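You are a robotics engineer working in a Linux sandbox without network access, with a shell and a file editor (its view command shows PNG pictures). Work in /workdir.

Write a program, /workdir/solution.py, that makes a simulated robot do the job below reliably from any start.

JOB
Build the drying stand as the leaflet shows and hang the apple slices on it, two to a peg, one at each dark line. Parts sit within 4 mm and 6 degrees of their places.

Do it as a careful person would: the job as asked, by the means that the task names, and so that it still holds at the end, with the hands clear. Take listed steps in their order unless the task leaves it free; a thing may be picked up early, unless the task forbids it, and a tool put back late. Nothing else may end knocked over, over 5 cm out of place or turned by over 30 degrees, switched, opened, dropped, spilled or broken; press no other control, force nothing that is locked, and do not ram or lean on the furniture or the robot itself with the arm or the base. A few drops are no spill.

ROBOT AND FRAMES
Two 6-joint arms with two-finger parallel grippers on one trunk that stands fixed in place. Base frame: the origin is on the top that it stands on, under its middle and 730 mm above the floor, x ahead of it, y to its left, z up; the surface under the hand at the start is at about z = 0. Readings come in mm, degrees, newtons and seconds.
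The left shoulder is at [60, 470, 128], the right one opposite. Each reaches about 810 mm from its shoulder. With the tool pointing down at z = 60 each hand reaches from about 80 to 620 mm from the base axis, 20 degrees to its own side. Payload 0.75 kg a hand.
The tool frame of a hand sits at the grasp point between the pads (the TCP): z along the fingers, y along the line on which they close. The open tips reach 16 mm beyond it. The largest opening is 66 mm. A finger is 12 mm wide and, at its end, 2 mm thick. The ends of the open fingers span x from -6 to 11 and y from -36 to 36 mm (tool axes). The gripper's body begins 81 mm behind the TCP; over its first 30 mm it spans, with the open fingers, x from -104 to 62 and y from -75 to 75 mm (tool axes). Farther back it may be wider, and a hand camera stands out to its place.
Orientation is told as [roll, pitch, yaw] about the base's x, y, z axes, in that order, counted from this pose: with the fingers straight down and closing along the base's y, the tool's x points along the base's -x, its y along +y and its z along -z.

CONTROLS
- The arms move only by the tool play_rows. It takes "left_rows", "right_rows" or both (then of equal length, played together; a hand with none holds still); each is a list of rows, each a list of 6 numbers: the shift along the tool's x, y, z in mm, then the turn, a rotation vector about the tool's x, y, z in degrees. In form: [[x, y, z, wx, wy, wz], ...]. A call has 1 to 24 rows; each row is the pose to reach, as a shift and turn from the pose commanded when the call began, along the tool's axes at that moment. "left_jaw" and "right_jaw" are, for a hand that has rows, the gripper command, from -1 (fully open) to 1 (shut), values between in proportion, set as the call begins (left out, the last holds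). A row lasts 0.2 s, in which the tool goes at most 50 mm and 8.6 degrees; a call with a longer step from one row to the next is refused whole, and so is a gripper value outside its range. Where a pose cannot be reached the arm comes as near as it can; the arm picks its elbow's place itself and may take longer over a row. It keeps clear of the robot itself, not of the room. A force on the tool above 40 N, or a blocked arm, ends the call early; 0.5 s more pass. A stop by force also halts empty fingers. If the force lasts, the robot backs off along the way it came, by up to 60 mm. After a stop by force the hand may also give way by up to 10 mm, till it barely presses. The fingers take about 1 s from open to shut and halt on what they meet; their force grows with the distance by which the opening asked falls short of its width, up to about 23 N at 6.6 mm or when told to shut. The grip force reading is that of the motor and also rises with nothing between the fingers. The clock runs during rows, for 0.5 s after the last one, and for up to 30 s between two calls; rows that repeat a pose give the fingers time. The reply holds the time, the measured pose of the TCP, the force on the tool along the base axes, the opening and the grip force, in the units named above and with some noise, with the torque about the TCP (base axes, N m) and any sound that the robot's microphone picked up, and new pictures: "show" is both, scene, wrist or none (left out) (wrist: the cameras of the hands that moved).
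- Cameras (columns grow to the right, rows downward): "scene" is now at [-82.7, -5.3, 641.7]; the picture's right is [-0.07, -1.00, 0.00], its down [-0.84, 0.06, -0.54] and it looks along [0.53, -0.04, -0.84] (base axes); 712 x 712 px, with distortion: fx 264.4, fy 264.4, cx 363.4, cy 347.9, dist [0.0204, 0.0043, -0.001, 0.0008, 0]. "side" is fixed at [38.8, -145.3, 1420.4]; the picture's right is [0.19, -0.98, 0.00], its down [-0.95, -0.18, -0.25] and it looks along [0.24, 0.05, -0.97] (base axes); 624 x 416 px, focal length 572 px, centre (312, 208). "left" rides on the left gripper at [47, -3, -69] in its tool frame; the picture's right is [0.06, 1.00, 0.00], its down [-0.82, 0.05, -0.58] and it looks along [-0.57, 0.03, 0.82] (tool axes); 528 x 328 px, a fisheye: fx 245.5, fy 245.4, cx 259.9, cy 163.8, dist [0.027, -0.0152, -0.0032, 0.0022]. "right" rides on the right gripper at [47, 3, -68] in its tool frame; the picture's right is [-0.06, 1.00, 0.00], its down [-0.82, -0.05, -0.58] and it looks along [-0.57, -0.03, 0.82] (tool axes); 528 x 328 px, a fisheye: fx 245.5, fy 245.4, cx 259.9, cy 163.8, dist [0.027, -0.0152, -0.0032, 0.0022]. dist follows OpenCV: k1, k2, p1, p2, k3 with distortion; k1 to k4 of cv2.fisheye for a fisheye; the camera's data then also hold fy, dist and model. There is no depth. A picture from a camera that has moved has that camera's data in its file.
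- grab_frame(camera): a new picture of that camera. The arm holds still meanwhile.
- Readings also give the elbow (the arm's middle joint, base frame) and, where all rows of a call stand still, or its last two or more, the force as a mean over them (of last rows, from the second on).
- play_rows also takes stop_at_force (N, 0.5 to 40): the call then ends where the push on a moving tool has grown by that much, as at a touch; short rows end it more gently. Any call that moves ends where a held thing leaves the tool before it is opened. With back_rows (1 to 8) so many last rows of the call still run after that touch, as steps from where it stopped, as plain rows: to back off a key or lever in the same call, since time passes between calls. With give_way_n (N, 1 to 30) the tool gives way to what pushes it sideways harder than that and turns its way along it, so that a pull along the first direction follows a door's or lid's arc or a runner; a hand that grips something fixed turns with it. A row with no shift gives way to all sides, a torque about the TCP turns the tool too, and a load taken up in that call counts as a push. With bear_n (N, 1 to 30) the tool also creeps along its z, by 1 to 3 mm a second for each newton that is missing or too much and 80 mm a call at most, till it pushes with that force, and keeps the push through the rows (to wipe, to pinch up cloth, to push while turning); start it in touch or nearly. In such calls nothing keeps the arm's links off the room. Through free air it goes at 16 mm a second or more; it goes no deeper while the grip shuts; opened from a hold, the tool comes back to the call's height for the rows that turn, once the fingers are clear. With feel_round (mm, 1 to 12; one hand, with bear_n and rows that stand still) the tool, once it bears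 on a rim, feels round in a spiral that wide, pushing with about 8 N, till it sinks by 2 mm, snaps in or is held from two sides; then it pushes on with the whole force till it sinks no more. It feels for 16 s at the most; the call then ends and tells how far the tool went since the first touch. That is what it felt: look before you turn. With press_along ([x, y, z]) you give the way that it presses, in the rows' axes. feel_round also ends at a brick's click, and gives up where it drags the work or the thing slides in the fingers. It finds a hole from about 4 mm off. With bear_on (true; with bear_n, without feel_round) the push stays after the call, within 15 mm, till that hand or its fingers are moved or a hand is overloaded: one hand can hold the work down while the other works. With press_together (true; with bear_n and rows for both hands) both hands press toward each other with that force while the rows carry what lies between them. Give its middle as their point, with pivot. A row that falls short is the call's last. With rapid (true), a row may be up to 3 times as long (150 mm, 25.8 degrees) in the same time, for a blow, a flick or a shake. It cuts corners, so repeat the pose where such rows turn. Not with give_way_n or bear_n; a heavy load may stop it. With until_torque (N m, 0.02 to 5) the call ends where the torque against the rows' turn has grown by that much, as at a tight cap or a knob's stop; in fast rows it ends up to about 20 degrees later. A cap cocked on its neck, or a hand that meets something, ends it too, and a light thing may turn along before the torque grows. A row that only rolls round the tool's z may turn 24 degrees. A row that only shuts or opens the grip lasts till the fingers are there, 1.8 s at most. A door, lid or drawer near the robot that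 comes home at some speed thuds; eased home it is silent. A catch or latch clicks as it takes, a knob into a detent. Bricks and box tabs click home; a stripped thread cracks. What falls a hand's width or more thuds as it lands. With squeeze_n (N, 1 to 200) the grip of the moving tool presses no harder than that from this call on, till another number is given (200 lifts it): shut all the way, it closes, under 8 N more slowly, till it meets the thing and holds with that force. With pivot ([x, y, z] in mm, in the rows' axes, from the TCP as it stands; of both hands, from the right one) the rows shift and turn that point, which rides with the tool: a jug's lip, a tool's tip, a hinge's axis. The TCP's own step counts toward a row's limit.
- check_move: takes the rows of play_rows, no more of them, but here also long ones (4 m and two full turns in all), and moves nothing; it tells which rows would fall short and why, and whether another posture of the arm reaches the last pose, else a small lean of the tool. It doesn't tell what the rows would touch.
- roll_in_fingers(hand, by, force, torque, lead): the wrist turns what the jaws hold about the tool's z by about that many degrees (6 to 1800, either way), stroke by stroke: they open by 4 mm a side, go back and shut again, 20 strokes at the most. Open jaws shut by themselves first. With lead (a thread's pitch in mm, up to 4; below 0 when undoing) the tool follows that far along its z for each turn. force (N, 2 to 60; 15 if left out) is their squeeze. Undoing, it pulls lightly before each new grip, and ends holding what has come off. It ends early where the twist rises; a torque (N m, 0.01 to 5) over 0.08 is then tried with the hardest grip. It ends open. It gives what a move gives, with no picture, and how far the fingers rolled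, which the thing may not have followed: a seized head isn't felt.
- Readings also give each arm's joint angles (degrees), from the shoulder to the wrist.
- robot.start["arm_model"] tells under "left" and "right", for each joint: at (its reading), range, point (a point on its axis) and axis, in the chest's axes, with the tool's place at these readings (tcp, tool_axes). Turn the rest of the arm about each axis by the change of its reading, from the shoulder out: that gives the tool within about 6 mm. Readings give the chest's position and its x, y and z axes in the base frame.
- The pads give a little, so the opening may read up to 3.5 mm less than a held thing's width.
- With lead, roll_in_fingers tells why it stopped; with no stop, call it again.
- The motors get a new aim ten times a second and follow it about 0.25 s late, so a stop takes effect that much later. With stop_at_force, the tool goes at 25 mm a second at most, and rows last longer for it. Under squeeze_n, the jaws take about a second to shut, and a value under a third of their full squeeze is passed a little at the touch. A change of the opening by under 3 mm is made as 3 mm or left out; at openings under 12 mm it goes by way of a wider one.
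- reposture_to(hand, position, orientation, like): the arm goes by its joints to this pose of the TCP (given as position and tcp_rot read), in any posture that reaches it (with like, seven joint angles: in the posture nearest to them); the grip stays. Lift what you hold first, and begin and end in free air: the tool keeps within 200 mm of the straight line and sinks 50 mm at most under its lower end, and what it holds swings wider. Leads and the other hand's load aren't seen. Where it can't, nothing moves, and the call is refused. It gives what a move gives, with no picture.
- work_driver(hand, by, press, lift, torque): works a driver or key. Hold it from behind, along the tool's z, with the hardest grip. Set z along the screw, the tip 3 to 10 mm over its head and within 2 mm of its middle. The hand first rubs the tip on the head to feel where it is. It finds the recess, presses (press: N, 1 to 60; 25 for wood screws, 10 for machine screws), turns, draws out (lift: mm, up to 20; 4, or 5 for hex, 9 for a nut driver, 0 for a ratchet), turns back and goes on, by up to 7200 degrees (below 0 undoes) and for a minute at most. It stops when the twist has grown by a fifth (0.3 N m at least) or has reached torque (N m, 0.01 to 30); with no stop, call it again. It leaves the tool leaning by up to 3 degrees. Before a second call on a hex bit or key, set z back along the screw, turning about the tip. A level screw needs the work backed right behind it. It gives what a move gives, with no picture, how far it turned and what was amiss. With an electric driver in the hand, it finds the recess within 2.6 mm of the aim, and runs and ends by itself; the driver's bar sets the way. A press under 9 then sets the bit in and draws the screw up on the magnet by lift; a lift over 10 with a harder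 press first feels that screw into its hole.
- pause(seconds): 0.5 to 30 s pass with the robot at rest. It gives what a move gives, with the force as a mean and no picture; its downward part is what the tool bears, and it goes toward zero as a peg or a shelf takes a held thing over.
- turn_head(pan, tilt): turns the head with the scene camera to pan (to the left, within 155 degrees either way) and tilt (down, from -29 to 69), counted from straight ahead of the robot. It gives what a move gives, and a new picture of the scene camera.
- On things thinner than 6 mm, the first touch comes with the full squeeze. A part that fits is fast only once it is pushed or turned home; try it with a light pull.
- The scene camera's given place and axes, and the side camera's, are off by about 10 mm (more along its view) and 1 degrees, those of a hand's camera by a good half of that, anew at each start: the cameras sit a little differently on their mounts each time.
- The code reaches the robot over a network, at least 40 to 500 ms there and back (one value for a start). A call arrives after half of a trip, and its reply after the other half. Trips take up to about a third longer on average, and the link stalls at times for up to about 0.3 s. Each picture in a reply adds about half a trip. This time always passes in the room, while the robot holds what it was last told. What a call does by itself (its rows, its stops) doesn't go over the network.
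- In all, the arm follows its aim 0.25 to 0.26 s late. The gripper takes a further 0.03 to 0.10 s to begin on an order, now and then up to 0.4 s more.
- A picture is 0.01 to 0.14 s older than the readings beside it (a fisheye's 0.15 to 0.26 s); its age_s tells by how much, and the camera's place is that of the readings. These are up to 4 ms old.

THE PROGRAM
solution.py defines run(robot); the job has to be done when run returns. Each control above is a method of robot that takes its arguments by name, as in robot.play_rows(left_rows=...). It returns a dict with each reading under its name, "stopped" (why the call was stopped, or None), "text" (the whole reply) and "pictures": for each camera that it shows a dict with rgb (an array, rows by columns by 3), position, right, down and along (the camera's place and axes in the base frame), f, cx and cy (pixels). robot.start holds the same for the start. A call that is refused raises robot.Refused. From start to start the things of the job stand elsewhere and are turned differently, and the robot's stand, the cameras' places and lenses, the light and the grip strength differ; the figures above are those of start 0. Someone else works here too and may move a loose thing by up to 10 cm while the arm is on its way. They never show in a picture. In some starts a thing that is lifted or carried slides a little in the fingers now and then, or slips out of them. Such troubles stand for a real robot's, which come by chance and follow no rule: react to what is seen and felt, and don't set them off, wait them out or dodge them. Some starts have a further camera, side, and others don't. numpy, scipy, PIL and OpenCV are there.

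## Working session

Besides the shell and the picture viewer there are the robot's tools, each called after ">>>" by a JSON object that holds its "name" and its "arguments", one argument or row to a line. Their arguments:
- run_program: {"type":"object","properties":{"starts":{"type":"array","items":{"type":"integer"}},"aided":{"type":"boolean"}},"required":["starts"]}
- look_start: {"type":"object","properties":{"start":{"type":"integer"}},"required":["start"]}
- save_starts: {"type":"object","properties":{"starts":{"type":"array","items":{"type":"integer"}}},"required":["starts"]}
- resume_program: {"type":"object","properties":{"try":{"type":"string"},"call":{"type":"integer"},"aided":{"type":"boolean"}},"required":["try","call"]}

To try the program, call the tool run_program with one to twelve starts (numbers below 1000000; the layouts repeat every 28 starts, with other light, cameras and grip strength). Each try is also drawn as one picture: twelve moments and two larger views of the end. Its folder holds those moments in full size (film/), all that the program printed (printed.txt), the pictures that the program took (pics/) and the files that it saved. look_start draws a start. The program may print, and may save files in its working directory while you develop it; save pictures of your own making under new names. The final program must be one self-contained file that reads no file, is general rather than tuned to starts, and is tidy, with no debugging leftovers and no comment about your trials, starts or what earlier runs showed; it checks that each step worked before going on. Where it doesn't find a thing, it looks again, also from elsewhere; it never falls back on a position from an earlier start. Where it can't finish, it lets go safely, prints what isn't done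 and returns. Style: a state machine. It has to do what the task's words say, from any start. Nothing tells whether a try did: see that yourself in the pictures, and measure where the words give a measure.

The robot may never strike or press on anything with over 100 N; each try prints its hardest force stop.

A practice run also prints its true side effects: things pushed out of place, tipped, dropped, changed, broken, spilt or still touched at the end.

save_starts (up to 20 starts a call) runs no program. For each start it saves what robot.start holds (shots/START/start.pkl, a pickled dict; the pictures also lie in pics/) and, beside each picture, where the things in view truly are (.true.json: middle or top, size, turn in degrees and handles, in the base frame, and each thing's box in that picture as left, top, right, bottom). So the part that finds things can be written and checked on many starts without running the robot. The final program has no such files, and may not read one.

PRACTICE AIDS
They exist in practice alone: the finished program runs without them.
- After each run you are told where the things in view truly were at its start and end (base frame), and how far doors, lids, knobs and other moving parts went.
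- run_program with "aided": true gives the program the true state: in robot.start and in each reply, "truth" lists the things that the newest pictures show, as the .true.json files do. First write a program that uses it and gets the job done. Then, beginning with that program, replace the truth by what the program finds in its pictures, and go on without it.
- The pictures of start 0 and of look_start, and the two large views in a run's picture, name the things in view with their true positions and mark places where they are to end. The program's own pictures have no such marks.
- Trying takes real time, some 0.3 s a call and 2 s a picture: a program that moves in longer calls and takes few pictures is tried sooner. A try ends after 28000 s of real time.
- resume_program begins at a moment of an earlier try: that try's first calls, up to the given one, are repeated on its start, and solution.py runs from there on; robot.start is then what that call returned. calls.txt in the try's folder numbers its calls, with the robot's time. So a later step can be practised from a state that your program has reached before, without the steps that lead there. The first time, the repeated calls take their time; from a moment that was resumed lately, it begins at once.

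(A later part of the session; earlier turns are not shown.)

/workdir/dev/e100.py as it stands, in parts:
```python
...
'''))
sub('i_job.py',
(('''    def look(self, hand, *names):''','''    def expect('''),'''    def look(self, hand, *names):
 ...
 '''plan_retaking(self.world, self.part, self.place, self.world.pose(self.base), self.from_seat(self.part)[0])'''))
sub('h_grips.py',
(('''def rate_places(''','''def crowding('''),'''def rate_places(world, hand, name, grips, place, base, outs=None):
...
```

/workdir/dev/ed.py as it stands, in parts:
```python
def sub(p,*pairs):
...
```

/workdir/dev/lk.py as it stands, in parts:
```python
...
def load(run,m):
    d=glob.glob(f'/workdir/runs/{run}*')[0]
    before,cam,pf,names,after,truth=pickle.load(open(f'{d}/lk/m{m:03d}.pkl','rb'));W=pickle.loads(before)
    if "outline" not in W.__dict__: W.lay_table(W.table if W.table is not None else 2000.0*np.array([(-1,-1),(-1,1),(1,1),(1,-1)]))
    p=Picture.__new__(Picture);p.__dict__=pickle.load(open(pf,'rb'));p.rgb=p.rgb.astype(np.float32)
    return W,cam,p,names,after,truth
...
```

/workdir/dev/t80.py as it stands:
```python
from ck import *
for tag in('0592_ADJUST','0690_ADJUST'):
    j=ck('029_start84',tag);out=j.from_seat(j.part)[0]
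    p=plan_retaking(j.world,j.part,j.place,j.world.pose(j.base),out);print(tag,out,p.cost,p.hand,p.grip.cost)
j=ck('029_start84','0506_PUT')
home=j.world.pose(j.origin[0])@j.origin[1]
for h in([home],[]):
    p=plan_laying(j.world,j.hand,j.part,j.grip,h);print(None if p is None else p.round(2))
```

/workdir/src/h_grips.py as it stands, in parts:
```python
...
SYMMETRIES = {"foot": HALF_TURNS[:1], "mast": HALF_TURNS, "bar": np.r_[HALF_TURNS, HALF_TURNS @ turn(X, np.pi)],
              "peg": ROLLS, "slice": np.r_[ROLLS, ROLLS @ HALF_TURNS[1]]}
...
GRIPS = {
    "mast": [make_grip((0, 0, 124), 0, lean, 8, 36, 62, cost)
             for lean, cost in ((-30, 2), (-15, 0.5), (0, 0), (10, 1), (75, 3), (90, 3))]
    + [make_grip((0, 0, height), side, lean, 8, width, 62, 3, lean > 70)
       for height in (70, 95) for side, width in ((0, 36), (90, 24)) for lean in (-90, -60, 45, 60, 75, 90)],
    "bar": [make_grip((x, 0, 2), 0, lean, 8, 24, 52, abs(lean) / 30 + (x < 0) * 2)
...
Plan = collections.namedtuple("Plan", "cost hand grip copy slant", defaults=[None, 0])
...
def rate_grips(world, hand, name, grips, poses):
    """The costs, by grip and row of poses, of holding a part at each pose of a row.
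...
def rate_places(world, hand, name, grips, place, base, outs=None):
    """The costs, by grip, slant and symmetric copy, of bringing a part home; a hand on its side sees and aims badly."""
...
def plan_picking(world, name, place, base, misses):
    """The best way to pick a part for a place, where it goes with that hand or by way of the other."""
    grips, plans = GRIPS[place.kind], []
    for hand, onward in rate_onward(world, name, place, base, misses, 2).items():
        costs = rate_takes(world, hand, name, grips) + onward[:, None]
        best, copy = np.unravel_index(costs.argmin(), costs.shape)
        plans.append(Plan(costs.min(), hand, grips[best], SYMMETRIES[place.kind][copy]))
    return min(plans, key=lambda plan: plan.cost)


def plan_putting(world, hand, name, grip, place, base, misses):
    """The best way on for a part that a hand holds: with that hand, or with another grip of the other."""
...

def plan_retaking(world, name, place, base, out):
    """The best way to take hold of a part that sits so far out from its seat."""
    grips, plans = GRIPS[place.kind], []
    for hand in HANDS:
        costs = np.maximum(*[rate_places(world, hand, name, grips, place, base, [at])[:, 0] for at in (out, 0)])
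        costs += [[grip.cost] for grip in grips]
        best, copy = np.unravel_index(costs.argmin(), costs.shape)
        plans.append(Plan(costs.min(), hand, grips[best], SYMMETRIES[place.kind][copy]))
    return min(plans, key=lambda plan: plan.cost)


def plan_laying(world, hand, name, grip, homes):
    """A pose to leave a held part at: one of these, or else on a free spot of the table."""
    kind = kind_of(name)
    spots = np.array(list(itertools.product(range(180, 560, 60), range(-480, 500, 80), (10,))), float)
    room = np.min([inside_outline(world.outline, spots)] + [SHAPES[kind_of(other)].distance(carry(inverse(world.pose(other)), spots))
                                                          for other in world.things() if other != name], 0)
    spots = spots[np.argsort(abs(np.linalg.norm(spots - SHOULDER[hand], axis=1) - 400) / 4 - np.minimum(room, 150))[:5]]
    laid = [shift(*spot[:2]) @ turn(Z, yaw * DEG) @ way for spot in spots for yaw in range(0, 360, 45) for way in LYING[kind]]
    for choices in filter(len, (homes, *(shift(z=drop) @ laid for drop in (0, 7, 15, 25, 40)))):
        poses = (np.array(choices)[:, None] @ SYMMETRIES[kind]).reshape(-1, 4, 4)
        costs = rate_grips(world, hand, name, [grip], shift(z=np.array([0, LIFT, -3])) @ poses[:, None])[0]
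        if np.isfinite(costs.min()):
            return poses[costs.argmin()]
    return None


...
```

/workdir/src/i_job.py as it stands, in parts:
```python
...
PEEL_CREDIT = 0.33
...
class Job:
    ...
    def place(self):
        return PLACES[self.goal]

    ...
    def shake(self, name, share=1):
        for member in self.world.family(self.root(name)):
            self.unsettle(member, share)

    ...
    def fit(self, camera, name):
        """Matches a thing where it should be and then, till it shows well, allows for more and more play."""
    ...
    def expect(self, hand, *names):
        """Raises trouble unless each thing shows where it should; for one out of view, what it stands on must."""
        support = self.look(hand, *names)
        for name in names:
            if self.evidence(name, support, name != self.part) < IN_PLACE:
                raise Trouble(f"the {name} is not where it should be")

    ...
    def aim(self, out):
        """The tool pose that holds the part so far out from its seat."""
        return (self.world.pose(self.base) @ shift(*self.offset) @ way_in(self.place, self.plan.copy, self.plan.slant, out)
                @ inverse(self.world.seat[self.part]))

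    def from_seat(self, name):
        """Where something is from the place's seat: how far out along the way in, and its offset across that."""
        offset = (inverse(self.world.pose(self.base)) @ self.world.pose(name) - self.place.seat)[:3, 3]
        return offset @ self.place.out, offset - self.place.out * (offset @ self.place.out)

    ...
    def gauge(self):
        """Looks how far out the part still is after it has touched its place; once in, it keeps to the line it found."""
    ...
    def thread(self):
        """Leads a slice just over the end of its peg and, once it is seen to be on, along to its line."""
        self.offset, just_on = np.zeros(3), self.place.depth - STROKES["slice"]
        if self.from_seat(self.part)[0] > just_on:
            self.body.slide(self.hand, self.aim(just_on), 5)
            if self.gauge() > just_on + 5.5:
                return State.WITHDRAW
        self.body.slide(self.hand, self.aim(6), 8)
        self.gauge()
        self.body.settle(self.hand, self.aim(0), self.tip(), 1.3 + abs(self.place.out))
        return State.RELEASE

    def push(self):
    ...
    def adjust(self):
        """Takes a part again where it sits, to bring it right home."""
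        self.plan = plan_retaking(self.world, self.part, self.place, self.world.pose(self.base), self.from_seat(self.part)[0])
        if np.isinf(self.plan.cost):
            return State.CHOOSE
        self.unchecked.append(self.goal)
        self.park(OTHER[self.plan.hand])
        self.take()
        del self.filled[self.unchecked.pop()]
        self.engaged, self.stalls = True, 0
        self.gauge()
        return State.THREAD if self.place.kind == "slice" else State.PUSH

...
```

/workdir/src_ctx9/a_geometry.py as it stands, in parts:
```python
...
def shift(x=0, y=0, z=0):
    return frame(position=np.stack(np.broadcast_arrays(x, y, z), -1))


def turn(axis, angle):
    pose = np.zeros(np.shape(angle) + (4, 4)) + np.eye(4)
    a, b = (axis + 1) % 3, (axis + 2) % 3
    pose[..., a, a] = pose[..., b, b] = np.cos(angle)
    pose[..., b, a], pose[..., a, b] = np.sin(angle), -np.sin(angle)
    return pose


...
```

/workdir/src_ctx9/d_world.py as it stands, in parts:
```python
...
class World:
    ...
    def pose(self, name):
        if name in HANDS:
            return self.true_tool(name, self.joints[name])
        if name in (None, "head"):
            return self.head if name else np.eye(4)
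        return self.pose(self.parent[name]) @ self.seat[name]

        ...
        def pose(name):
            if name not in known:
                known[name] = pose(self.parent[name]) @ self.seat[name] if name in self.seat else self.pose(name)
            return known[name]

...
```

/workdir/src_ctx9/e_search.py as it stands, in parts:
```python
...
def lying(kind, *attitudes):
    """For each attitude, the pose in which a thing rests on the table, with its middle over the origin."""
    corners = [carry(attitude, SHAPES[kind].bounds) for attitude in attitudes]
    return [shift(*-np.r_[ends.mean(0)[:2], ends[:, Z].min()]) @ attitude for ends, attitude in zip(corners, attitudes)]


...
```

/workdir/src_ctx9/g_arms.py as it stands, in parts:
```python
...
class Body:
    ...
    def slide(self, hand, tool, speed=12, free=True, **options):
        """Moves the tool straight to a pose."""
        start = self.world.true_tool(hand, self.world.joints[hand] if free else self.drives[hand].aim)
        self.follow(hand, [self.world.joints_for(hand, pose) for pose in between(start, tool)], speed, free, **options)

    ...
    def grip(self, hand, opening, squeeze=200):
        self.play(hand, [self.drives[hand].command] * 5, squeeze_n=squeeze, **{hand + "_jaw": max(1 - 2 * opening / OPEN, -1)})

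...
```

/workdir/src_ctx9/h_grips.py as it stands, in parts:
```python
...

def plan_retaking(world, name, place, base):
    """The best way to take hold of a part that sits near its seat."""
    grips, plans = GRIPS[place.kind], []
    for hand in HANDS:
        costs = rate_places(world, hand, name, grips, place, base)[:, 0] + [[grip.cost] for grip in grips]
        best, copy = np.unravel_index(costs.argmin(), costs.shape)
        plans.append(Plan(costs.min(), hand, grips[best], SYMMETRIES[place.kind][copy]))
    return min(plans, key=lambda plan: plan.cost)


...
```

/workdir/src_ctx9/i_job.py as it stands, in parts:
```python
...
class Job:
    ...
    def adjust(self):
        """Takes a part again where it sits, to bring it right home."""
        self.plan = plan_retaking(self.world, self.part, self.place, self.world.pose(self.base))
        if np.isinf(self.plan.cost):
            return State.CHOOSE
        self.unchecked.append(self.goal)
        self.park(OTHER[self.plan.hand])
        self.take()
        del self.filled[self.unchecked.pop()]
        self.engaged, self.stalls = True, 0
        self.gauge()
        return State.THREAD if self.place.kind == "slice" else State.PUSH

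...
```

View /workdir/v/a.png

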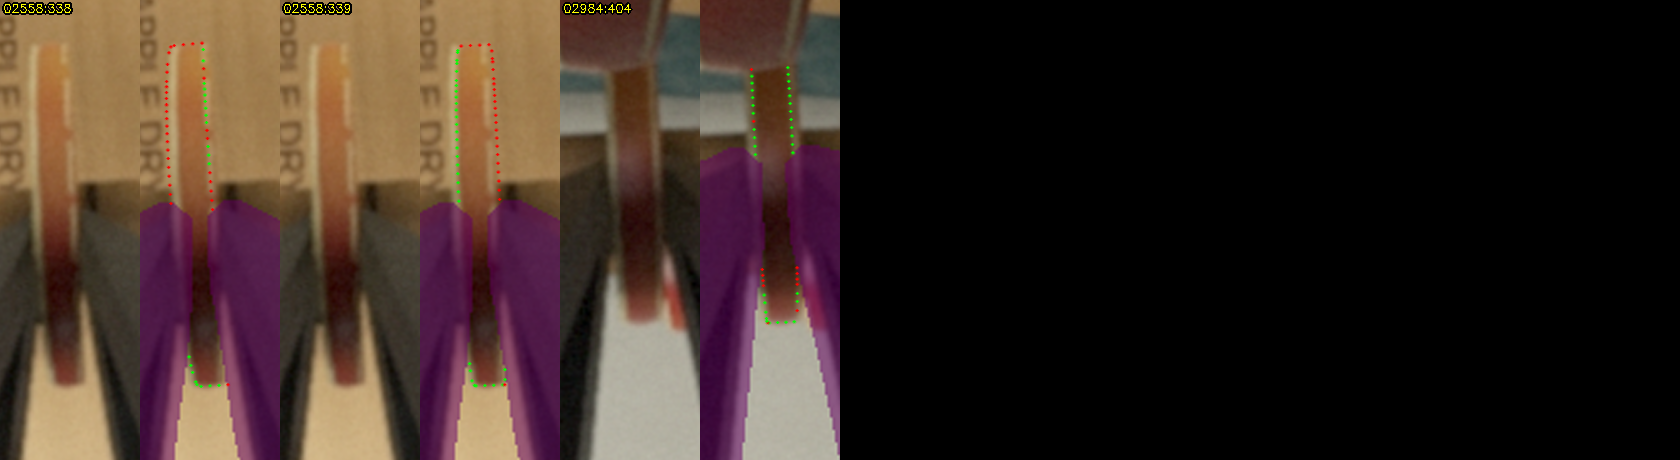

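```bash
cd /workdir/dev; cat > t83.py <<'EOF'
import pickle,glob,re,numpy as np
allv=[]
for d in sorted(glob.glob('/workdir/runs/02[5789]_*')):
    calls={c[0]:c for c in pickle.load(open(d+'/calls.pkl','rb'))}
    st=[(int(l.split()[1][1:]),l.split()[4],l.split()[5],l.split()[-1]) for l in open(d+'/log.txt') if l.startswith('==')]
    for (c0,s,part,hand),(c1,*_) in zip(st,st[1:]):
        if part.startswith('slice') and hand!='None' and s in('BRING','LINE_UP','THREAD','WITHDRAW'):
            v=[calls[c][3].get(hand+'_grip_width') for c in range(c0,c1+1)];v=[x for x in v if x is not None]
            allv+=v
            if np.ptp(v)>0.5: print(d[-11:],c0,s,v)
print(np.percentile(allv,[0,0.1,1,10,50,90,99,99.9,100]))
EOF
python t83.py
```

```text
027_start67 310 BRING [6.1, 6.1, 6.1, 0.0]
028_start83 274 THREAD [6.3, 6.0, 6.0, 0.0]
029_start86 492 BRING [7.3, 7.3, 5.9, 5.9]
[0.  5.8 5.9 6.2 7.3 7.6 7.8 7.8 7.8]
```

```bash
cd /workdir/dev; cat > t83.py <<'EOF'
import pickle,glob,re,numpy as np
for d,c0,c1 in(('029_start86',486,506),('028_start83',270,280),('029_start78',None,None)):
    calls={c[0]:c for c in pickle.load(open('/workdir/runs/'+d+'/calls.pkl','rb'))}
    if c0 is None: continue
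    for c in range(c0,c1):
        k=calls[c];print(d[-2:],c,k[1],{a:b for a,b in k[2].items() if 'rows' not in a},k[3].get('right_grip_width'),k[3].get('right_grasp_force'),k[3].get('stopped'))
EOF
python t83.py; grep -n -A22 "== c492 .* BRING" ../runs/029_start86/log.txt | cut -c1-140
```

```text
86 486 play_rows {} 23.5 0.0 None
86 487 play_rows {} 23.5 0.0 None
86 488 play_rows {} 23.5 0.1 None
86 489 play_rows {'squeeze_n': 5, 'right_jaw': 1.0} 7.3 7.3 None
86 490 play_rows {'squeeze_n': 5, 'right_jaw': 1.0} 7.3 7.1 None
86 491 play_rows {} 7.3 7.4 None
86 492 play_rows {'show': 'wrist'} 7.3 7.1 None
86 493 play_rows {} 7.3 7.0 None
86 494 play_rows {} 5.9 6.5 None
86 495 play_rows {'show': 'wrist'} 5.9 7.1 None
86 496 play_rows {} 5.9 7.0 None
86 497 play_rows {'show': 'wrist'} 5.9 6.6 None
86 498 play_rows {} 5.9 7.0 None
86 499 play_rows {} 5.9 7.1 None
86 500 play_rows {'show': 'wrist'} 5.9 6.5 None
86 501 play_rows {} 5.9 6.9 None
86 502 play_rows {} 5.9 6.6 None
86 503 play_rows {'show': 'wrist'} 5.9 6.9 None
86 504 play_rows {} 5.9 6.0 None
86 505 play_rows {'show': 'wrist'} 5.9 7.1 None
83 270 play_rows {} 6.3 21.8 None
83 271 play_rows {} 6.3 21.7 None
83 272 play_rows {'show': 'wrist'} 6.3 21.8 None
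83 273 play_rows {} 6.3 21.3 None
83 274 play_rows {} 6.3 21.7 None
83 275 play_rows {} 6.0 21.1 None
83 276 play_rows {'show': 'wrist'} 6.0 20.5 None
83 277 play_rows {} 0.0 0.2 stopped in row 7 (right hand): the held thing left the tool; the commanded pose is now the measured one
83 278 reposture_to {'hand': 'right', 'position': [334.8239467884312, -91.68326644004924, 209.3851858575683], 'orientation': [-5.06456073254218, -11.31819591148379, 89.96490430975467], 'like': [52.838235956288315, 13.044601098029137, 0.0, 77.39137140980971, 2.7952785980608374, 77.49207525220612, -36.941378689153204]} 0.0 0.0 None
83 279 play_rows {} 0.0 0.0 None
671:== c492 t962 real1205 BRING slice4 outer line of peg 2 right
672-      c494 r moved 311.8 miss 3.08 mm 0.22 deg [-0.01 -0.17  0.73 -0.03 -0.26  0.42] [ 1  1  1 -1  1  1]
673-   m315 c495 r foot:0.95 bar:0.44 s6:0.01 p2:0.84 s1:0.82 p3:0.75 s0:0.82 s2:0.85
674-   m316 c495 r s4:0.96
675-== c495 t973 real1218 LINE_UP slice4 outer line of peg 2 right
676-      c496 r moved 5.0 miss 1.59 mm 0.15 deg [-0.03  0.32 -0.59  0.13  0.09 -0.36] [-1 -1  1 -1 -1  1]
677-   m317 c497 r foot:1.00 bar:0.79 s6:0.00 p2:0.81 s1:0.83 p3:0.70 s0:0.79 s2:0.83
678-   m318 c497 r s4:0.96
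679-   m319 c500 r foot:1.00 bar:0.84 s6:0.01 p2:0.83 s1:0.80 p3:0.57 s0:0.86 s2:0.83
680-   m320 c500 r s4:0.96
681-== c501 t981 real1229 THREAD slice4 outer line of peg 2 right
682-push [  0.4 -37.2   6.4  -0.4   0.2   0.3]
683-      c502 r moved 14.4 miss 0.87 mm 0.55 deg [-0.07 -0.54  0.91 -0.01 -0.84  0.29] [-1 -1  1 -1 -1  1]
684-   m321 c503 r foot:1.00 mast:0.97 bar:0.75 s6:0.64 p2:0.80 s1:0.71 s0:0.88 s2:0.88
685-   m322 c503 r s4:0.96
686-     [  1.2 -22.6   6.1  -0.6   0.1   0.7] [6.1, 8.3, 0.7]
687-      c504 r moved 16.3 miss 0.68 mm 0.16 deg [-0.02  0.13 -0.13 -0.13  0.1   0.05] [-1 -1  1 -1 -1  1]
688-   m323 c505 r foot:0.97 mast:0.97 bar:0.83 s6:0.26 p2:0.83 s1:0.66 s2:0.30
689-   m324 c505 r s4:0.96
690-     [-1.4 -5.4  5.7  0.   0.2 -0.5] [4.1, 6.5, -0.3]
691-      c506 r moved 6.3 miss 1.04 mm 0.17 deg [ 0.05 -0.15  0.15 -0.21  0.    0.16] [-1 -1  1  1 -1 -1]
692-== c506 t988 real1239 RELEASE slice4 outer line of peg 2 right
693-      c507 r moved 7.3 miss 0.56 mm 0.32 deg [-0.02 -0.13  0.39 -0.23 -0.4   0.49] [-1  1  1 -1 -1  1]
```

```bash
cd /workdir/dev; cat > t83.py <<'EOF'
import pickle,glob,re,numpy as np
for d in sorted(glob.glob('/workdir/runs/02[89]_*')):
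    calls={c[0]:c for c in pickle.load(open(d+'/calls.pkl','rb'))}
    st=[(int(l.split()[1][1:]),l.split()[4],l.split()[5],l.split()[-1]) for l in open(d+'/log.txt') if l.startswith('==')]
    o=[]
    for (c0,s,part,hand),(c1,*_) in zip(st,st[1:]):
        if part.startswith('slice') and hand!='None' and s in('LINE_UP',):
            o.append('%.1f/%.0f'%(calls[c0][3].get(hand+'_grip_width'),calls[c0][3].get(hand+'_grasp_force')))
    print(d[-11:],*o)
calls={c[0]:c for c in pickle.load(open('/workdir/runs/028_start83/calls.pkl','rb'))}
for c in range(255,272):
    k=calls[c];print(c,k[1],{a:b for a,b in k[2].items() if 'rows' not in a},k[3].get('right_grip_width'),k[3].get('right_grasp_force'),k[3].get('stopped'))
EOF
python t83.py
```

```text
028_start73 7.6/3 7.3/6 6.9/13 7.6/5 6.1/7 7.6/4 7.3/6 6.5/7
028_start74 7.6/4 7.2/7 6.8/15 7.6/5 6.1/21 7.6/4 7.2/7 6.5/21
028_start75 7.5/6 7.5/7 7.7/3 7.5/6 6.1/21 7.7/4 7.5/7 6.6/24
028_start76
028_start77 6.0/21 7.7/4 7.4/7 6.2/22 7.7/3 7.4/7 6.0/21 6.5/20
028_start78
028_start79 7.0/16 7.0/16 7.6/4 7.5/6 7.0/14 7.6/4 7.5/6 6.8/20
028_start80 6.2/21 7.6/4 7.4/7 6.1/20 7.6/4 7.4/7 7.0/16 7.4/5
028_start81 7.7/3 6.5/22 6.3/21 7.7/3 7.4/6 6.1/22 7.6/4 7.4/6
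028_start82
028_start83 6.3/21 6.6/23 7.5/8 6.3/22 7.5/4 7.5/7 6.0/22 7.5/4
029_start76 7.1/13 7.1/13 7.1/14 7.1/14 7.1/13 7.1/13 7.1/14 7.1/14
029_start78 7.6/5 7.4/6 6.2/19 6.2/19 6.2/19 7.7/4 6.2/18 7.6/4 7.4/6 7.0/15
029_start82 7.6/5 5.9/7 7.6/5 7.4/8 7.7/3 7.4/6 6.8/16 7.6/5
029_start83 6.6/24 7.5/7 6.3/22 7.8/3 6.6/22 7.5/8 7.8/3 7.5/6
029_start84 7.0/16 7.4/5 7.4/7 7.2/13 7.7/4 7.4/7 7.4/7 7.4/6 7.4/6 7.0/16 7.7/5
029_start85 6.4/6 6.2/17 6.6/14 7.5/5 6.8/13 7.5/4 7.0/13 6.4/15
029_start86 7.6/5 7.6/5 6.2/8 5.9/18 7.6/5 6.2/7 7.6/3 5.9/7
029_start87 7.6/6 7.3/7 7.0/16 7.0/19 7.6/6 7.3/7 6.2/20 7.8/3
255 play_rows {} 23.7 0.0 None
256 play_rows {'show': 'wrist'} 23.7 0.0 None
257 play_rows {} 23.7 0.0 None
258 play_rows {} 23.7 0.1 None
259 play_rows {} 23.7 0.0 None
260 play_rows {'squeeze_n': 5, 'right_jaw': 1.0} 7.5 7.3 None
261 play_rows {'squeeze_n': 5, 'right_jaw': 1.0} 7.5 6.8 None
262 play_rows {} 6.3 21.4 None
263 play_rows {'show': 'wrist'} 6.3 21.5 None
264 play_rows {} 6.3 21.5 None
265 play_rows {} 6.3 21.7 None
266 play_rows {} 6.3 21.4 None
267 play_rows {'show': 'wrist'} 6.3 21.3 None
268 play_rows {} 6.3 21.5 None
269 play_rows {'show': 'wrist'} 6.3 21.4 None
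270 play_rows {} 6.3 21.8 None
271 play_rows {} 6.3 21.7 None
```

```bash
cd /workdir/dev; cat > t83.py <<'EOF'
import pickle,glob,re,numpy as np
for d in ['/workdir/runs/029_start%d'%n for n in(76,78,83,85,86)]:
    L=pickle.load(open(d+'/calls.pkl','rb'));print(d[-11:])
    for i,k in enumerate(L):
        if k[2].get('squeeze_n')==5 and L[i-1][2].get('squeeze_n')!=5:
            h='right' if 'right_rows' in k[2] else 'left'
            print('  ',k[0],h[0],' '.join('%.1f/%.0f'%(x[3].get(h+'_grip_width',-1),x[3].get(h+'_grasp_force',-1)) for x in L[i:i+17]))
EOF
python t83.py; python - <<'EOF'
import pickle
L=pickle.load(open('/workdir/runs/028_start83/calls.pkl','rb'))
for k in L[259:263]: print(k[3]['text'][:900]);print()
EOF
```

```text
029_start76
   279 r 7.1/12 7.1/12 7.1/13 7.1/12 7.1/12 7.1/13 7.1/13 7.1/12 7.1/12 7.1/12 7.1/12 7.1/12 7.1/12 7.1/13 7.1/13 7.1/12 7.1/12
   310 r 7.1/12 7.1/13 7.1/13 7.1/13 7.1/13 7.1/13 7.1/13 7.1/13 7.1/13 7.1/13 7.1/13 7.1/13 7.1/12 7.1/13 7.1/13 7.1/13 7.1/13
   342 r 7.1/13 7.1/13 7.1/14 7.1/13 7.1/13 7.1/14 7.1/14 7.1/14 7.1/13 7.1/14 7.1/13 7.1/13 7.1/14 7.1/13 7.1/14 7.1/13 7.1/13
   375 r 7.1/14 7.1/14 7.1/14 7.1/14 7.1/13 7.1/14 7.1/14 7.1/14 7.1/14 7.1/13 7.1/14 7.1/13 7.1/14 7.1/13 7.1/13 7.1/14 7.1/14
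   409 r 7.1/13 7.1/12 7.1/13 7.1/13 7.1/12 7.1/13 7.1/13 7.1/13 7.1/13 7.1/13 7.1/13 7.1/13 7.1/13 7.1/13 7.1/13 7.1/13 7.1/13
   441 r 7.1/13 7.1/14 7.1/14 7.1/13 7.1/14 7.1/14 7.1/13 7.1/14 7.1/13 7.1/13 7.1/13 7.1/13 7.1/13 7.1/13 7.1/13 7.1/14 7.1/14
   474 r 7.1/14 7.1/13 7.1/13 7.1/13 7.1/13 7.1/14 7.1/14 7.1/13 7.1/14 7.1/14 7.1/13 7.1/14 7.1/14 7.1/13 7.1/13 7.1/13 7.1/13
   504 r 7.1/14 7.1/14 7.1/14 7.1/14 7.1/14 7.1/14 7.1/14 7.1/14 7.1/13 7.1/14 7.1/14 7.1/13 7.1/13 7.1/13 7.1/14 7.1/14 7.1/14
029_start78
   364 r 7.6/5 7.6/5 7.6/5 7.6/4 7.6/5 7.6/5 7.6/5 7.6/4 7.6/4 7.6/5 7.6/5 7.6/5 7.6/6 7.6/5 7.6/5 7.6/5 7.6/5
   395 r 7.4/6 7.4/7 7.4/7 7.4/7 7.4/7 7.4/7 7.4/6 7.4/7 7.4/7 7.4/6 7.4/7 7.4/7 7.4/6 7.4/7 7.4/7 7.4/6 7.4/7
   426 r 6.2/19 6.2/19 6.2/19 6.2/20 6.2/20 6.2/19 6.2/19 6.2/20 6.2/19 6.2/19 6.2/19 6.2/19 6.2/19 6.2/19 6.2/20 6.2/19 6.2/20
   482 r 7.7/4 7.7/4 7.7/4 7.7/3 7.7/4 7.7/4 7.7/4 7.7/3 7.7/3 7.7/4 7.7/4 7.7/4 7.7/3 7.7/3 7.7/3 7.7/4 7.7/4
   513 r 6.2/18 6.2/18 6.2/18 6.2/18 6.2/17 6.2/18 6.2/18 6.2/17 6.2/18 6.2/18 6.2/18 6.2/17 6.2/17 6.2/17 6.2/18 6.2/18 6.2/18
   543 r 7.6/3 7.6/3 7.6/4 7.6/3 7.6/4 7.6/3 7.6/4 7.6/3 7.6/3 7.6/3 7.6/4 7.6/3 7.6/4 7.6/3 7.6/4 7.6/4 7.6/3
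   574 r 7.4/6 7.4/6 7.4/6 7.4/6 7.4/7 7.4/6 7.4/6 7.4/6 7.4/7 7.4/6 7.4/6 7.4/6 7.4/6 7.4/6 7.4/6 7.4/6 7.4/6
   604 r 7.0/15 7.0/16 7.0/15 7.0/16 7.0/15 7.0/15 7.0/15 7.0/15 7.0/15 7.0/15 7.0/15 7.0/15 7.0/15 7.0/16 7.0/15 7.0/15 7.0/15
029_start83
   273 r 6.6/23 6.6/24 6.6/23 6.6/24 6.6/24 6.6/24 6.6/24 6.6/24 6.6/23 6.6/24 6.6/24 6.6/24 6.6/24 6.6/24 6.6/24 6.6/24 6.6/23
   306 r 7.5/7 7.5/7 7.5/6 7.5/7 7.5/6 7.5/7 7.5/7 7.5/7 7.5/6 7.5/6 7.5/6 7.5/7 7.5/7 7.5/7 7.5/7 7.5/7 7.5/7
   338 r 6.3/22 6.3/23 6.3/22 6.3/22 6.3/22 6.3/22 6.3/23 6.3/22 6.3/23 6.3/23 6.3/22 6.3/23 6.3/23 6.3/22 6.3/22 6.3/23 6.3/23
   371 r 7.8/3 7.8/3 7.8/3 7.8/3 7.8/3 7.8/3 7.8/3 7.8/3 7.8/3 7.8/3 7.8/3 7.8/3 7.8/3 7.8/3 7.8/3 7.8/3 7.8/3
   404 r 6.6/22 6.6/22 6.6/22 6.6/22 6.6/22 6.6/22 6.6/22 6.6/22 6.6/22 6.6/22 6.6/22 6.6/22 6.6/22 6.6/23 6.6/23 6.6/22 6.6/22
   436 r 7.5/7 7.5/7 7.5/8 7.5/7 7.5/7 7.5/7 7.5/7 7.5/8 7.5/7 7.5/7 7.5/7 7.5/7 7.5/8 7.5/7 7.5/7 7.5/8 7.5/7
   471 r 7.8/3 7.8/3 7.8/3 7.8/3 7.8/4 7.8/3 7.8/3 7.8/3 7.8/3 7.8/3 7.8/3 7.8/3 7.8/3 7.8/3 7.8/3 7.8/3 7.8/4
   504 r 7.5/6 7.5/7 7.5/7 7.5/6 7.5/7 7.5/6 7.5/6 7.5/6 7.5/7 7.5/6 7.5/6 7.5/7 7.5/6 7.5/6 7.5/6 7.5/6 7.5/7
029_start85
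   308 r 6.4/7 6.4/6 6.4/5 6.4/6 6.4/5 6.4/6 6.4/6 6.4/6 6.4/6 6.4/6 6.4/6 6.4/6 6.4/6 6.4/6 6.4/6 6.4/6 6.4/6
   339 r 6.2/18 6.2/17 6.2/17 6.2/17 6.2/17 6.2/18 6.2/17 6.2/18 6.2/18 6.2/17 6.2/18 6.2/18 6.2/18 6.2/17 6.2/18 6.2/17 6.2/17
   370 r 6.8/15 6.8/14 6.6/15 6.6/15 6.6/15 6.6/14 6.6/15 6.6/15 6.6/14 6.6/15 6.6/15 6.6/15 6.6/15 6.6/15 6.6/15 6.6/15 6.6/15
   400 r 7.5/5 7.5/5 7.5/5 7.5/5 7.5/5 7.5/5 7.5/5 7.5/5 7.5/5 7.5/5 7.5/5 7.5/5 7.5/5 7.5/5 7.5/5 7.5/5 7.5/5
   432 r 6.8/13 6.8/13 6.8/13 6.8/13 6.8/13 6.8/13 6.8/13 6.8/13 6.8/13 6.8/13 6.8/13 6.8/13 6.8/13 6.8/13 6.8/13 6.8/13 6.8/13
   463 r 7.5/4 7.5/5 7.5/5 7.5/4 7.5/5 7.5/4 7.5/4 7.5/5 7.5/4 7.5/4 7.5/5 7.5/5 7.5/5 7.5/5 7.5/5 7.5/5 7.5/4
   495 r 7.0/12 7.0/12 7.0/12 7.0/12 7.0/12 7.0/12 7.0/13 7.0/12 7.0/12 7.0/12 7.0/12 7.0/12 7.0/12 7.0/12 7.0/12 7.0/12 7.0/12
   526 r 6.4/15 6.4/16 6.4/15 6.4/15 6.4/15 6.4/15 6.4/15 6.4/15 6.4/16 6.4/16 6.4/15 6.4/15 6.4/16 6.4/15 6.4/15 6.4/15 6.4/15
029_start86
   270 r 7.6/5 7.6/4 7.6/4 7.6/5 7.6/5 7.6/4 7.6/5 7.6/4 7.6/4 7.6/5 7.6/5 7.6/5 7.6/5 7.6/4 7.6/6 7.6/4 7.6/4
   301 r 7.6/6 7.6/5 7.6/5 7.6/5 7.6/6 7.6/5 7.6/5 7.6/6 7.6/5 7.6/5 7.6/5 7.6/5 7.6/5 7.6/5 7.6/5 7.6/5 7.6/5
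   333 r 6.2/8 6.2/7 6.2/8 6.2/8 6.2/8 6.2/7 6.2/8 6.2/7 6.2/8 6.2/8 6.2/8 6.2/7 6.2/8 6.2/8 6.2/8 6.2/7 6.2/8
   364 r 5.9/19 5.9/19 5.9/19 5.9/18 5.9/18 5.9/18 5.9/18 5.9/19 5.9/18 5.9/18 5.9/18 5.9/18 5.9/19 5.9/18 5.9/18 5.9/19 5.9/18
   396 r 7.6/5 7.6/5 7.6/4 7.6/5 7.6/4 7.6/5 7.6/5 7.6/5 7.6/4 7.6/5 7.6/5 7.6/5 7.6/5 7.6/5 7.6/5 7.6/5 7.6/4
   427 r 6.2/6 6.2/6 6.2/7 6.2/7 6.2/7 6.2/7 6.2/7 6.2/6 6.2/6 6.2/7 6.2/7 6.2/7 6.2/7 6.2/6 6.2/7 6.2/7 6.2/6
   458 r 7.6/3 7.6/3 7.6/4 7.6/4 7.6/3 7.6/3 7.6/3 7.6/4 7.6/4 7.6/3 7.6/4 7.6/4 7.6/4 7.6/3 7.6/4 7.6/4 7.6/3
   489 r 7.3/7 7.3/7 7.3/7 7.3/7 7.3/7 5.9/6 5.9/7 5.9/7 5.9/7 5.9/7 5.9/7 5.9/6 5.9/7 5.9/7 5.9/7 5.9/6 5.9/7
clock: 549.4
left_position: [287.1, 472.4, 321.9]
left_tcp_rot: [0.7, -0.5, 0.7]
left_wrist_force: [1.8, 0.0, 1.3]
left_mean force: [1.42, 0.02, 0.9]
left_torque: [0.0, 0.02, -0.05]
left_grip_width: 28.5
left_grasp_force: 0.0
left_joint angles: [0.1, -22.4, 0.0, 94.2, -0.8, 107.7, 0.5]
left_elbow: [0.8, 470.2, 428.1]
right_position: [254.7, -466.1, 58.2]
right_tcp_rot: [3.7, 43.8, -72.2]
right_wrist_force: [1.4, -0.5, -0.2]
right_mean force: [1.12, -1.02, -0.8]
right_torque: [0.1, 0.03, 0.02]
right_grip_width: 7.5
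right_grasp_force: 7.3
right_joint angles: [-30.4, 0.5, 0.0, 138.2, 31.5, 76.8, 25.9]
right_elbow: [113.8, -501.9, 427.1]
right joints allow a turn about the tool's z of: [150.0, -200.0]
chest position: [-0.1, 0.1, 128.0]
chest axes: [[1.0, 0.0, 0.0], [0.0, 1.0, 0.0], [0.0, 0.0, 1.0]]
head pan, tilt: [-0.1, 63.1]

clock: 551.1
left_position: [287.1, 472.5, 321.9]
left_tcp_rot: [0.7, -0.5, 0.8]
left_wrist_force: [1.8, -0.8, 1.0]
left_mean force: [1.42, -0.07, 0.96]
left_torque: [0.01, -0.02, -0.05]
left_grip_width: 28.5
left_grasp_force: 0.0
left_joint angles: [0.1, -22.4, 0.0, 94.2, -0.8, 107.7, 0.6]
left_elbow: [0.8, 470.2, 428.1]
right_position: [254.7, -466.1, 58.2]
right_tcp_rot: [3.7, 43.8, -72.2]
right_wrist_force: [1.2, -1.0, -0.7]
right_mean force: [1.58, -1.13, 0.23]
right_torque: [0.09, 0.01, 0.03]
right_grip_width: 7.5
right_grasp_force: 6.8
right_joint angles: [-30.3, 0.5, 0.0, 138.1, 31.5, 76.8, 25.9]
right_elbow: [113.9, -500.9, 427.0]
right joints allow a turn about the tool's z of: [150.0, -200.0]
chest position: [-0.1, 0.1, 128.0]
chest axes: [[1.0, 0.0, 0.0], [0.0, 1.0, 0.0], [0.0, 0.0, 1.0]]
head pan, tilt: [-0.1, 63.1]

clock: 553.6
left_position: [287.0, 472.5, 321.9]
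left_tcp_rot: [0.7, -0.5, 0.8]
left_wrist_force: [0.9, -0.8, 0.7]
left_mean force: [1.36, 0.23, 0.76]
left_torque: [-0.01, 0.05, -0.05]
left_grip_width: 28.5
left_grasp_force: 0.1
left_joint angles: [0.1, -22.4, 0.0, 94.3, -0.8, 107.7, 0.6]
left_elbow: [0.8, 470.2, 428.1]
right_position: [255.5, -466.3, 105.0]
right_tcp_rot: [4.3, 43.5, -71.7]
right_wrist_force: [-0.6, -0.7, -5.6]
right_mean force: [-0.83, -0.32, -3.97]
right_torque: [-0.06, -0.13, 0.01]
right_grip_width: 6.3
right_grasp_force: 21.4
right_joint angles: [-30.3, -7.0, 0.0, 134.7, 30.8, 85.8, 31.3]
right_elbow: [79.8, -481.1, 433.0]
right joints allow a turn about the tool's z of: [140.0, -200.0]
chest position: [-0.1, 0.1, 128.0]
chest axes: [[1.0, 0.0, 0.0], [0.0, 1.0, 0.0], [0.0, 0.0, 1.0]]
head pan, tilt: [-0.1, 63.1]

clock: 554.5
left_position: [287.0, 472.5, 321.9]
left_tcp_rot: [0.7, -0.5, 0.8]
left_wrist_force: [0.0, 0.1, 0.7]
left_mean force: [1.36, -0.34, 0.86]
left_torque: [-0.01, 0.03, -0.04]
left_grip_width: 28.5
left_grasp_force: 0.1
left_joint angles: [0.1, -22.4, 0.0, 94.3, -0.8, 107.7, 0.6]
left_elbow: [0.8, 470.2, 428.1]
right_position: [255.6, -466.4, 105.1]
right_tcp_rot: [4.3, 43.5, -71.7]
right_wrist_force: [-1.5, -0.2, -4.2]
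right_mean force: [-0.36, -0.23, -4.22]
right_torque: [0.01, -0.1, 0.0]
right_grip_width: 6.3
right_grasp_force: 21.5
right_joint angles: [-30.3, -7.0, 0.0, 134.7, 30.8, 85.8, 31.3]
right_elbow: [79.8, -481.1, 433.0]
right joints allow a turn about the tool's z of: [140.0, -200.0]
chest position: [-0.1, 0.1, 128.0]
chest axes: [[1.0, 0.0, 0.0], [0.0, 1.0, 0.0], [0.0, 0.0, 1.0]]
head pan, tilt: [-0.1, 63.1]
```

```bash
cd /workdir; cat src/e_search.py
```

```text
from d_world import *

# ---------------------------------------------------------------- finding things afresh

MORE_TINTS = ((BLUE, (-0.3, 0.36, 0.05)), (PEEL, (0.9, -0.15, -0.05)), (BLACK, (-0.04, 0.12, -0.12)))
FAINT_EDGE = 0.02
LABEL = [(x, y, BOARD_TOP) for x, y in ((-56, -68), (56, -68), (56, -52), (-56, -52))]
LOOKALIKES = {WOOD: (SHADE, FLESH), FLESH: (PEEL, WOOD), BLUE: (FLESH, PEEL), BROWN: (WOOD, SHADE)}


def lying(kind, *attitudes):
    """For each attitude, the pose in which a thing rests on the table, with its middle over the origin."""
    corners = [carry(attitude, SHAPES[kind].bounds) for attitude in attitudes]
    return [shift(*-np.r_[ends.mean(0)[:2], ends[:, Z].min()]) @ attitude for ends, attitude in zip(corners, attitudes)]


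UPRIGHT, ON_SIDE, ON_END = np.eye(4), turn(X, np.pi / 2), turn(Y, np.pi / 2)
LYING = {"mast": lying("mast", UPRIGHT, ON_SIDE, ON_END), "bar": lying("bar", UPRIGHT, ON_SIDE),
         "slice": lying("slice", ON_SIDE), **{kind: lying(kind, UPRIGHT) for kind in ("peg", "foot", "rest", "rack")}}
FLIPS = {kind: shift(*SHAPES[kind].middle) @ turn(X, np.array(angles)) @ shift(*-SHAPES[kind].middle)
         for kind, angles in {"mast": (0, np.pi), "peg": (0, np.pi), "bar": (0,), "slice": (0,)}.items()}


def resting(kind):
    """The ways in which a loose part may lie: on the table or on the board; a slice may also stand in the rack."""
    ways = LYING[kind] + [shift(z=BOARD_TOP) @ way for way in LYING[kind]]
    return ways + [shift(z=SLICE_RADIUS + 7)] * (kind == "slice")


class Search:
    """Finds things anywhere in a picture by their colours; what is known already is blanked out."""

    def __init__(self, picture, eye):
        self.picture, self.eye = picture, eye
        tints = picture.tints(0.6)
        table = np.linalg.norm((tints - TINTS[TABLE])[..., :2], axis=-1) < 0.15
        tints = tints + TINTS[TABLE] - np.median(tints[table] if table.any() else TINTS[:1], 0)
        colours, samples = zip(*enumerate(TINTS), *MORE_TINTS)
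        self.colours = np.array(colours)[np.argmin([((tints - np.float32(s)) ** 2).sum(-1) for s in samples], 0)]
        self.open = picture.hidden == 0
        self.fresh = np.zeros(self.open.shape, np.uint8)

    def pixels(self, points):
        return self.picture.pixels(carry(inverse(self.eye), points))

    def on_level(self, pixels, height):
        rays = self.picture.rays(pixels) @ self.eye[:3, :3].T
        return self.eye[:3, 3] + rays * ((height - self.eye[Z, 3]) / np.minimum(rays[:, Z], -0.05))[:, None]

    def patch(self, colour, least):
        """Where the larger patches of a colour would lie on the table."""
        mask = cv2.morphologyEx(((self.colours == colour) & self.open).astype(np.uint8), cv2.MORPH_OPEN, np.ones((7, 7)))
        _, labels, stats, _ = cv2.connectedComponentsWithStats(mask)
        areas = stats[:, cv2.CC_STAT_AREA] * (np.arange(len(stats)) > 0)
        rows, columns = np.nonzero((areas > max(200, least * areas.max()))[labels])
        return self.on_level(np.c_[columns, rows], 0)[:, :2].astype(np.float32)

    def table_outline(self):
        """The corners of the table top, as far as the picture shows it."""
        return cv2.boxPoints(cv2.minAreaRect(self.patch(TABLE, 0.05)))

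    def leaflet(self):
        """The leaflet's pose, from the long edge of its white face that is nearest to the camera."""
        spots = self.patch(WHITE, 0.3)
        if not len(spots):
            return None
        corners = cv2.approxPolyDP(cv2.convexHull(spots), 8, True)[:, 0]
        a, b = max(zip(corners, np.roll(corners, -1, 0)), key=lambda ends: ends[0][Y] - ends[1][Y])
        half = SHAPES["leaflet"].bounds[1]
        return shift(*b) @ turn(Z, np.arctan2(*(b - a)[::-1])) @ shift(-half[X], half[Y])

    def keep_to(self, outline):
        rows, columns = np.mgrid[:self.open.shape[0]:4, :self.open.shape[1]:4]
        spots = self.on_level(np.c_[columns.ravel(), rows.ravel()], 0)
        inside = (inside_outline(outline, spots) > 15).reshape(rows.shape).astype(np.uint8)
        self.open &= cv2.resize(inside, self.open.shape[::-1]) > 0

    def covered(self, world, names):
        """Which pixels these things take up, with a margin."""
        mask = np.zeros(self.open.shape, np.uint8)
        for name, pose in zip(names, world.poses(names)):
            for low, high in SHAPES[kind_of(name)].hull:
                points = self.pixels(carry(pose, list(itertools.product(*np.linspace(low - 3, high + 3, 5).T))))
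                cv2.fillConvexPoly(mask, cv2.convexHull(np.clip(points, -3000, 3000).round().astype(np.int32)), 1)
        return cv2.dilate(mask, np.ones((3, 3))) > 0

    def blank(self, world, names):
        self.open &= ~self.covered(world, names)

    def blank_for(self, kind, world, known):
        """Blanks out what could be taken for a thing of this kind. On the board, only new edges can tell of it."""
        colour = SHAPES[kind].colour
        self.keep_to(world.outline)
        self.blank(world, [name for name in known if SHAPES[kind_of(name)].colour in (colour, WHITE, *LOOKALIKES[colour])])
        old = self.picture.hidden | self.covered(world, [name for name in known if name != "foot"])
        edges = Edges(self.picture, [(SHAPES["foot"], inverse(self.eye) @ world.pose("foot"))], 1)
        old[tuple(edges.pixels.round().astype(int).T[::-1])] = 1
        cv2.fillConvexPoly(old, self.pixels(carry(world.pose("foot"), LABEL)).clip(-3000, 3000).astype(np.int32), 1)
        self.fresh = self.covered(world, ["foot"]) & (cv2.dilate(old, np.ones((5, 5))) == 0) & (self.colours != TABLE)

    def has_colour(self, shape, pose):
        """Whether most of what shows of a thing at this pose has the thing's colour."""
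        points = carry(inverse(self.eye) @ pose, shape.filling(150))
        columns, rows = self.picture.pixels(points[self.picture.shows(points)]).round().astype(int).T
        return np.isin(self.colours[rows, columns], (shape.colour, *LOOKALIKES[shape.colour])).sum() > 0.7 * len(rows)

    def rater(self, shape):
        """A function that tells, with some blur, how much the picture speaks for a thing at each of many poses."""
        odds = (((self.colours == shape.colour) + np.float32(0.6) * np.isin(self.colours, LOOKALIKES[shape.colour])) * self.open
                - (self.colours == TABLE) * (self.picture.hidden == 0))
        down, right = np.gradient(self.picture.tints(0.6)[..., 2])
        grain = (right + 1j * down) ** 2 / np.maximum(right ** 2 + down ** 2, FAINT_EDGE ** 2) * self.fresh
        maps = np.pad(np.dstack([odds, grain.real, grain.imag])[1:-1, 1:-1], ((1, 1), (1, 1), (0, 0))).astype(np.float32)
        solid = np.r_[shape.filling(80), RANDOM.choice(shape.points, 80)]
        lengths = np.bincount(shape.piece)[shape.piece]
        rim = RANDOM.choice(np.nonzero(lengths > 0.4 * lengths.max())[0], 80)

        def rate(poses, blur):
            blurred, views = cv2.GaussianBlur(maps, (0, 0), blur), inverse(self.eye) @ poses
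            score = sample(blurred, self.picture.pixels(carry(views, solid)))[..., 0].mean(1)
            if self.fresh.any():
                points, along = carry(views, shape.points[rim]), shape.along[rim] @ np.swapaxes(views[:, :3, :3], 1, 2)
                points += shape.radius[rim, None] * unit(np.cross(along, points))
                pixels = self.picture.pixels(points)
                tangent = unit(self.picture.pixels(points + 0.1 * along) - pixels) @ (1, -1j)
                score -= (sample(blurred, pixels) @ (0, 1, 1j) * tangent ** 2).real.mean(1)
            return score

        return rate


def find(searches, kind, ways, count=1, loose=0, near=None):
    """For each way to lie, the best poses of a thing that is shifted and turned; if loose, also raised and tilted.

    The search starts from the thing's colour in the first picture, and from all round a point that it may be near.
    """
    shape, first, found = SHAPES[kind], searches[0], []
    raters, centre = [search.rater(shape) for search in searches], shift(*-shape.middle)
    freedom = np.array([1, 1, loose, loose, loose, 1]) / np.repeat([1, shape.size], 3)
    spots = np.argwhere((first.colours == shape.colour) & first.open)[:, ::-1]
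    for way in ways if len(spots) or near is not None else ():
        tries = turn(Z, RANDOM.uniform(-np.pi, np.pi, 5000)) @ way
        shown = carry(tries, RANDOM.choice(shape.points, (len(tries), 1)))[:, 0]
        seeds = [first.on_level(RANDOM.choice(spots, len(tries)), shown[:, Z])] if len(spots) else []
        seeds += [] if near is None else [RANDOM.normal(near, 70, shown.shape)]
        tries = np.concatenate([shift(*(seed - shown)[:, :2].T) @ tries for seed in seeds]) @ inverse(centre)
        for scale in (25, 15, 10, 6, 4, 3, 2, 1):
            scores = sum(rate(tries @ centre, 0.6 + 0.1 * scale) for rate in raters)
            chosen = distinct(tries[:, :3, 3], scores, 15 + scale if scale > 1 else 0.7 * shape.size, 25)
            best, tries = tries[chosen], np.repeat(tries[chosen], 30, 0)
            steps = twist(RANDOM.normal(0, scale * freedom, (len(tries), 6)))
            tries = np.r_[best, frame(steps[:, :3, :3] @ tries[:, :3, :3], steps[:, :3, 3] + tries[:, :3, 3])]
        found += list(zip(scores[chosen], best @ centre))[:count]
    return [pose for _, pose in sorted(found, key=lambda entry: -entry[0])]


def distinct(places, scores, apart, count):
    """The numbers of the best scores whose places lie apart from each other."""
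    chosen, scores = [], scores.copy()
    while len(chosen) < count and scores.max() > -np.inf:
        chosen.append(scores.argmax())
        scores[np.linalg.norm(places - places[chosen[-1]], axis=1) < apart] = -np.inf
    return chosen


def inside_outline(outline, points):
    """How far points lie inside each side of a convex outline, at the least."""
    sides = unit(np.roll(outline, 1, 0) - outline) @ np.array([[0, 1.0], [-1, 0]])
    sides *= np.sign(((outline.mean(0) - outline) * sides).sum(1))[:, None]
    return ((points[..., None, :2] - outline) * sides).sum(-1).min(-1)
```

```bash
cd /workdir; cat > dev/e101.py <<'EOF'
from ed import sub
sub('h_grips.py',
(('''def plan_retaking(''','''        best, copy = np.unravel_index(costs.argmin(), costs.shape)
        plans.append(Plan(costs.min(), hand, grips[best], SYMMETRIES[place.kind][copy]))
    return min(plans, key=lambda plan: plan.cost)


def plan_laying'''),'''def plan_retaking(world, name, place, base):
    """The best way to take hold of a part that sits near its seat."""
    grips, plans = GRIPS[place.kind], []
    poses = shift(z=np.array([0, -3])) @ (world.pose(name) @ SYMMETRIES[place.kind])[:, None]
    for hand in HANDS:
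        costs = (rate_grips(world, hand, name, grips, poses) + [[grip.cost] for grip in grips]
                 + rate_places(world, hand, name, grips, place, base, [0])[:, 0])
'''),
('''    laid = [shift(*spot[:2]) @ turn(Z, yaw * DEG) @ way for spot in spots for yaw in range(0, 360, 45) for way in LYING[kind]]
''','''    ways = lying(kind, UPRIGHT) if kind == "slice" else LYING[kind]
    laid = [shift(*spot[:2]) @ turn(Z, yaw * DEG) @ way for spot in spots for yaw in range(0, 360, 45) for way in ways]
'''))
sub('i_job.py',
('''plan_retaking(self.world, self.part, self.place, self.world.pose(self.base), self.from_seat(self.part)[0])''',
 '''plan_retaking(self.world, self.part, self.place, self.world.pose(self.base))'''),
('''        self.body.slide(self.hand, self.aim(6), 8)
        self.gauge()
''','''        self.body.slide(self.hand, self.aim(6), 8)
        self.shake(self.base)
        self.expect(self.hand, self.base)
        self.fit(self.hand + " camera", self.part)
'''))
EOF
cd dev; PYTHONPATH=. python e101.py; sed -i 's/j.world.pose(j.base),out)/j.world.pose(j.base))/' t80.py; python t80.py
```

```text
0592_ADJUST 12.313873910468885 15.35891987247269 right 2
0690_ADJUST 18.094804810898836 30.89381027068729 right 4
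[[   0.22   -0.97   -0.12  506.55]
 [   0.84    0.25   -0.49 -394.06]
 [   0.5     0.01    0.87   38.11]
 [   0.      0.      0.      1.  ]]
[[   0.87    0.     -0.5   180.  ]
 [   0.      1.      0.   -160.  ]
 [   0.5     0.      0.87   31.2 ]
 [   0.      0.      0.      1.  ]]
```

```bash
cd /workdir; cat > dev/e102.py <<'EOF'
from ed import sub
sub('i_job.py',('''        self.fit(self.hand + " camera", self.part)
''',''))
EOF
cd dev; PYTHONPATH=. python e102.py; cd ..
cat solution.py; python -c "
import sys;sys.path.insert(0,'src');import i_job"; python -m pyflakes src/i_job.py 2>/dev/null | grep -v "may be undefined\|unable to detect" | head
```

```text
import sys
sys.path.insert(0, '/workdir/dev')
import hook


def run(robot):
    hook.run(robot)
```

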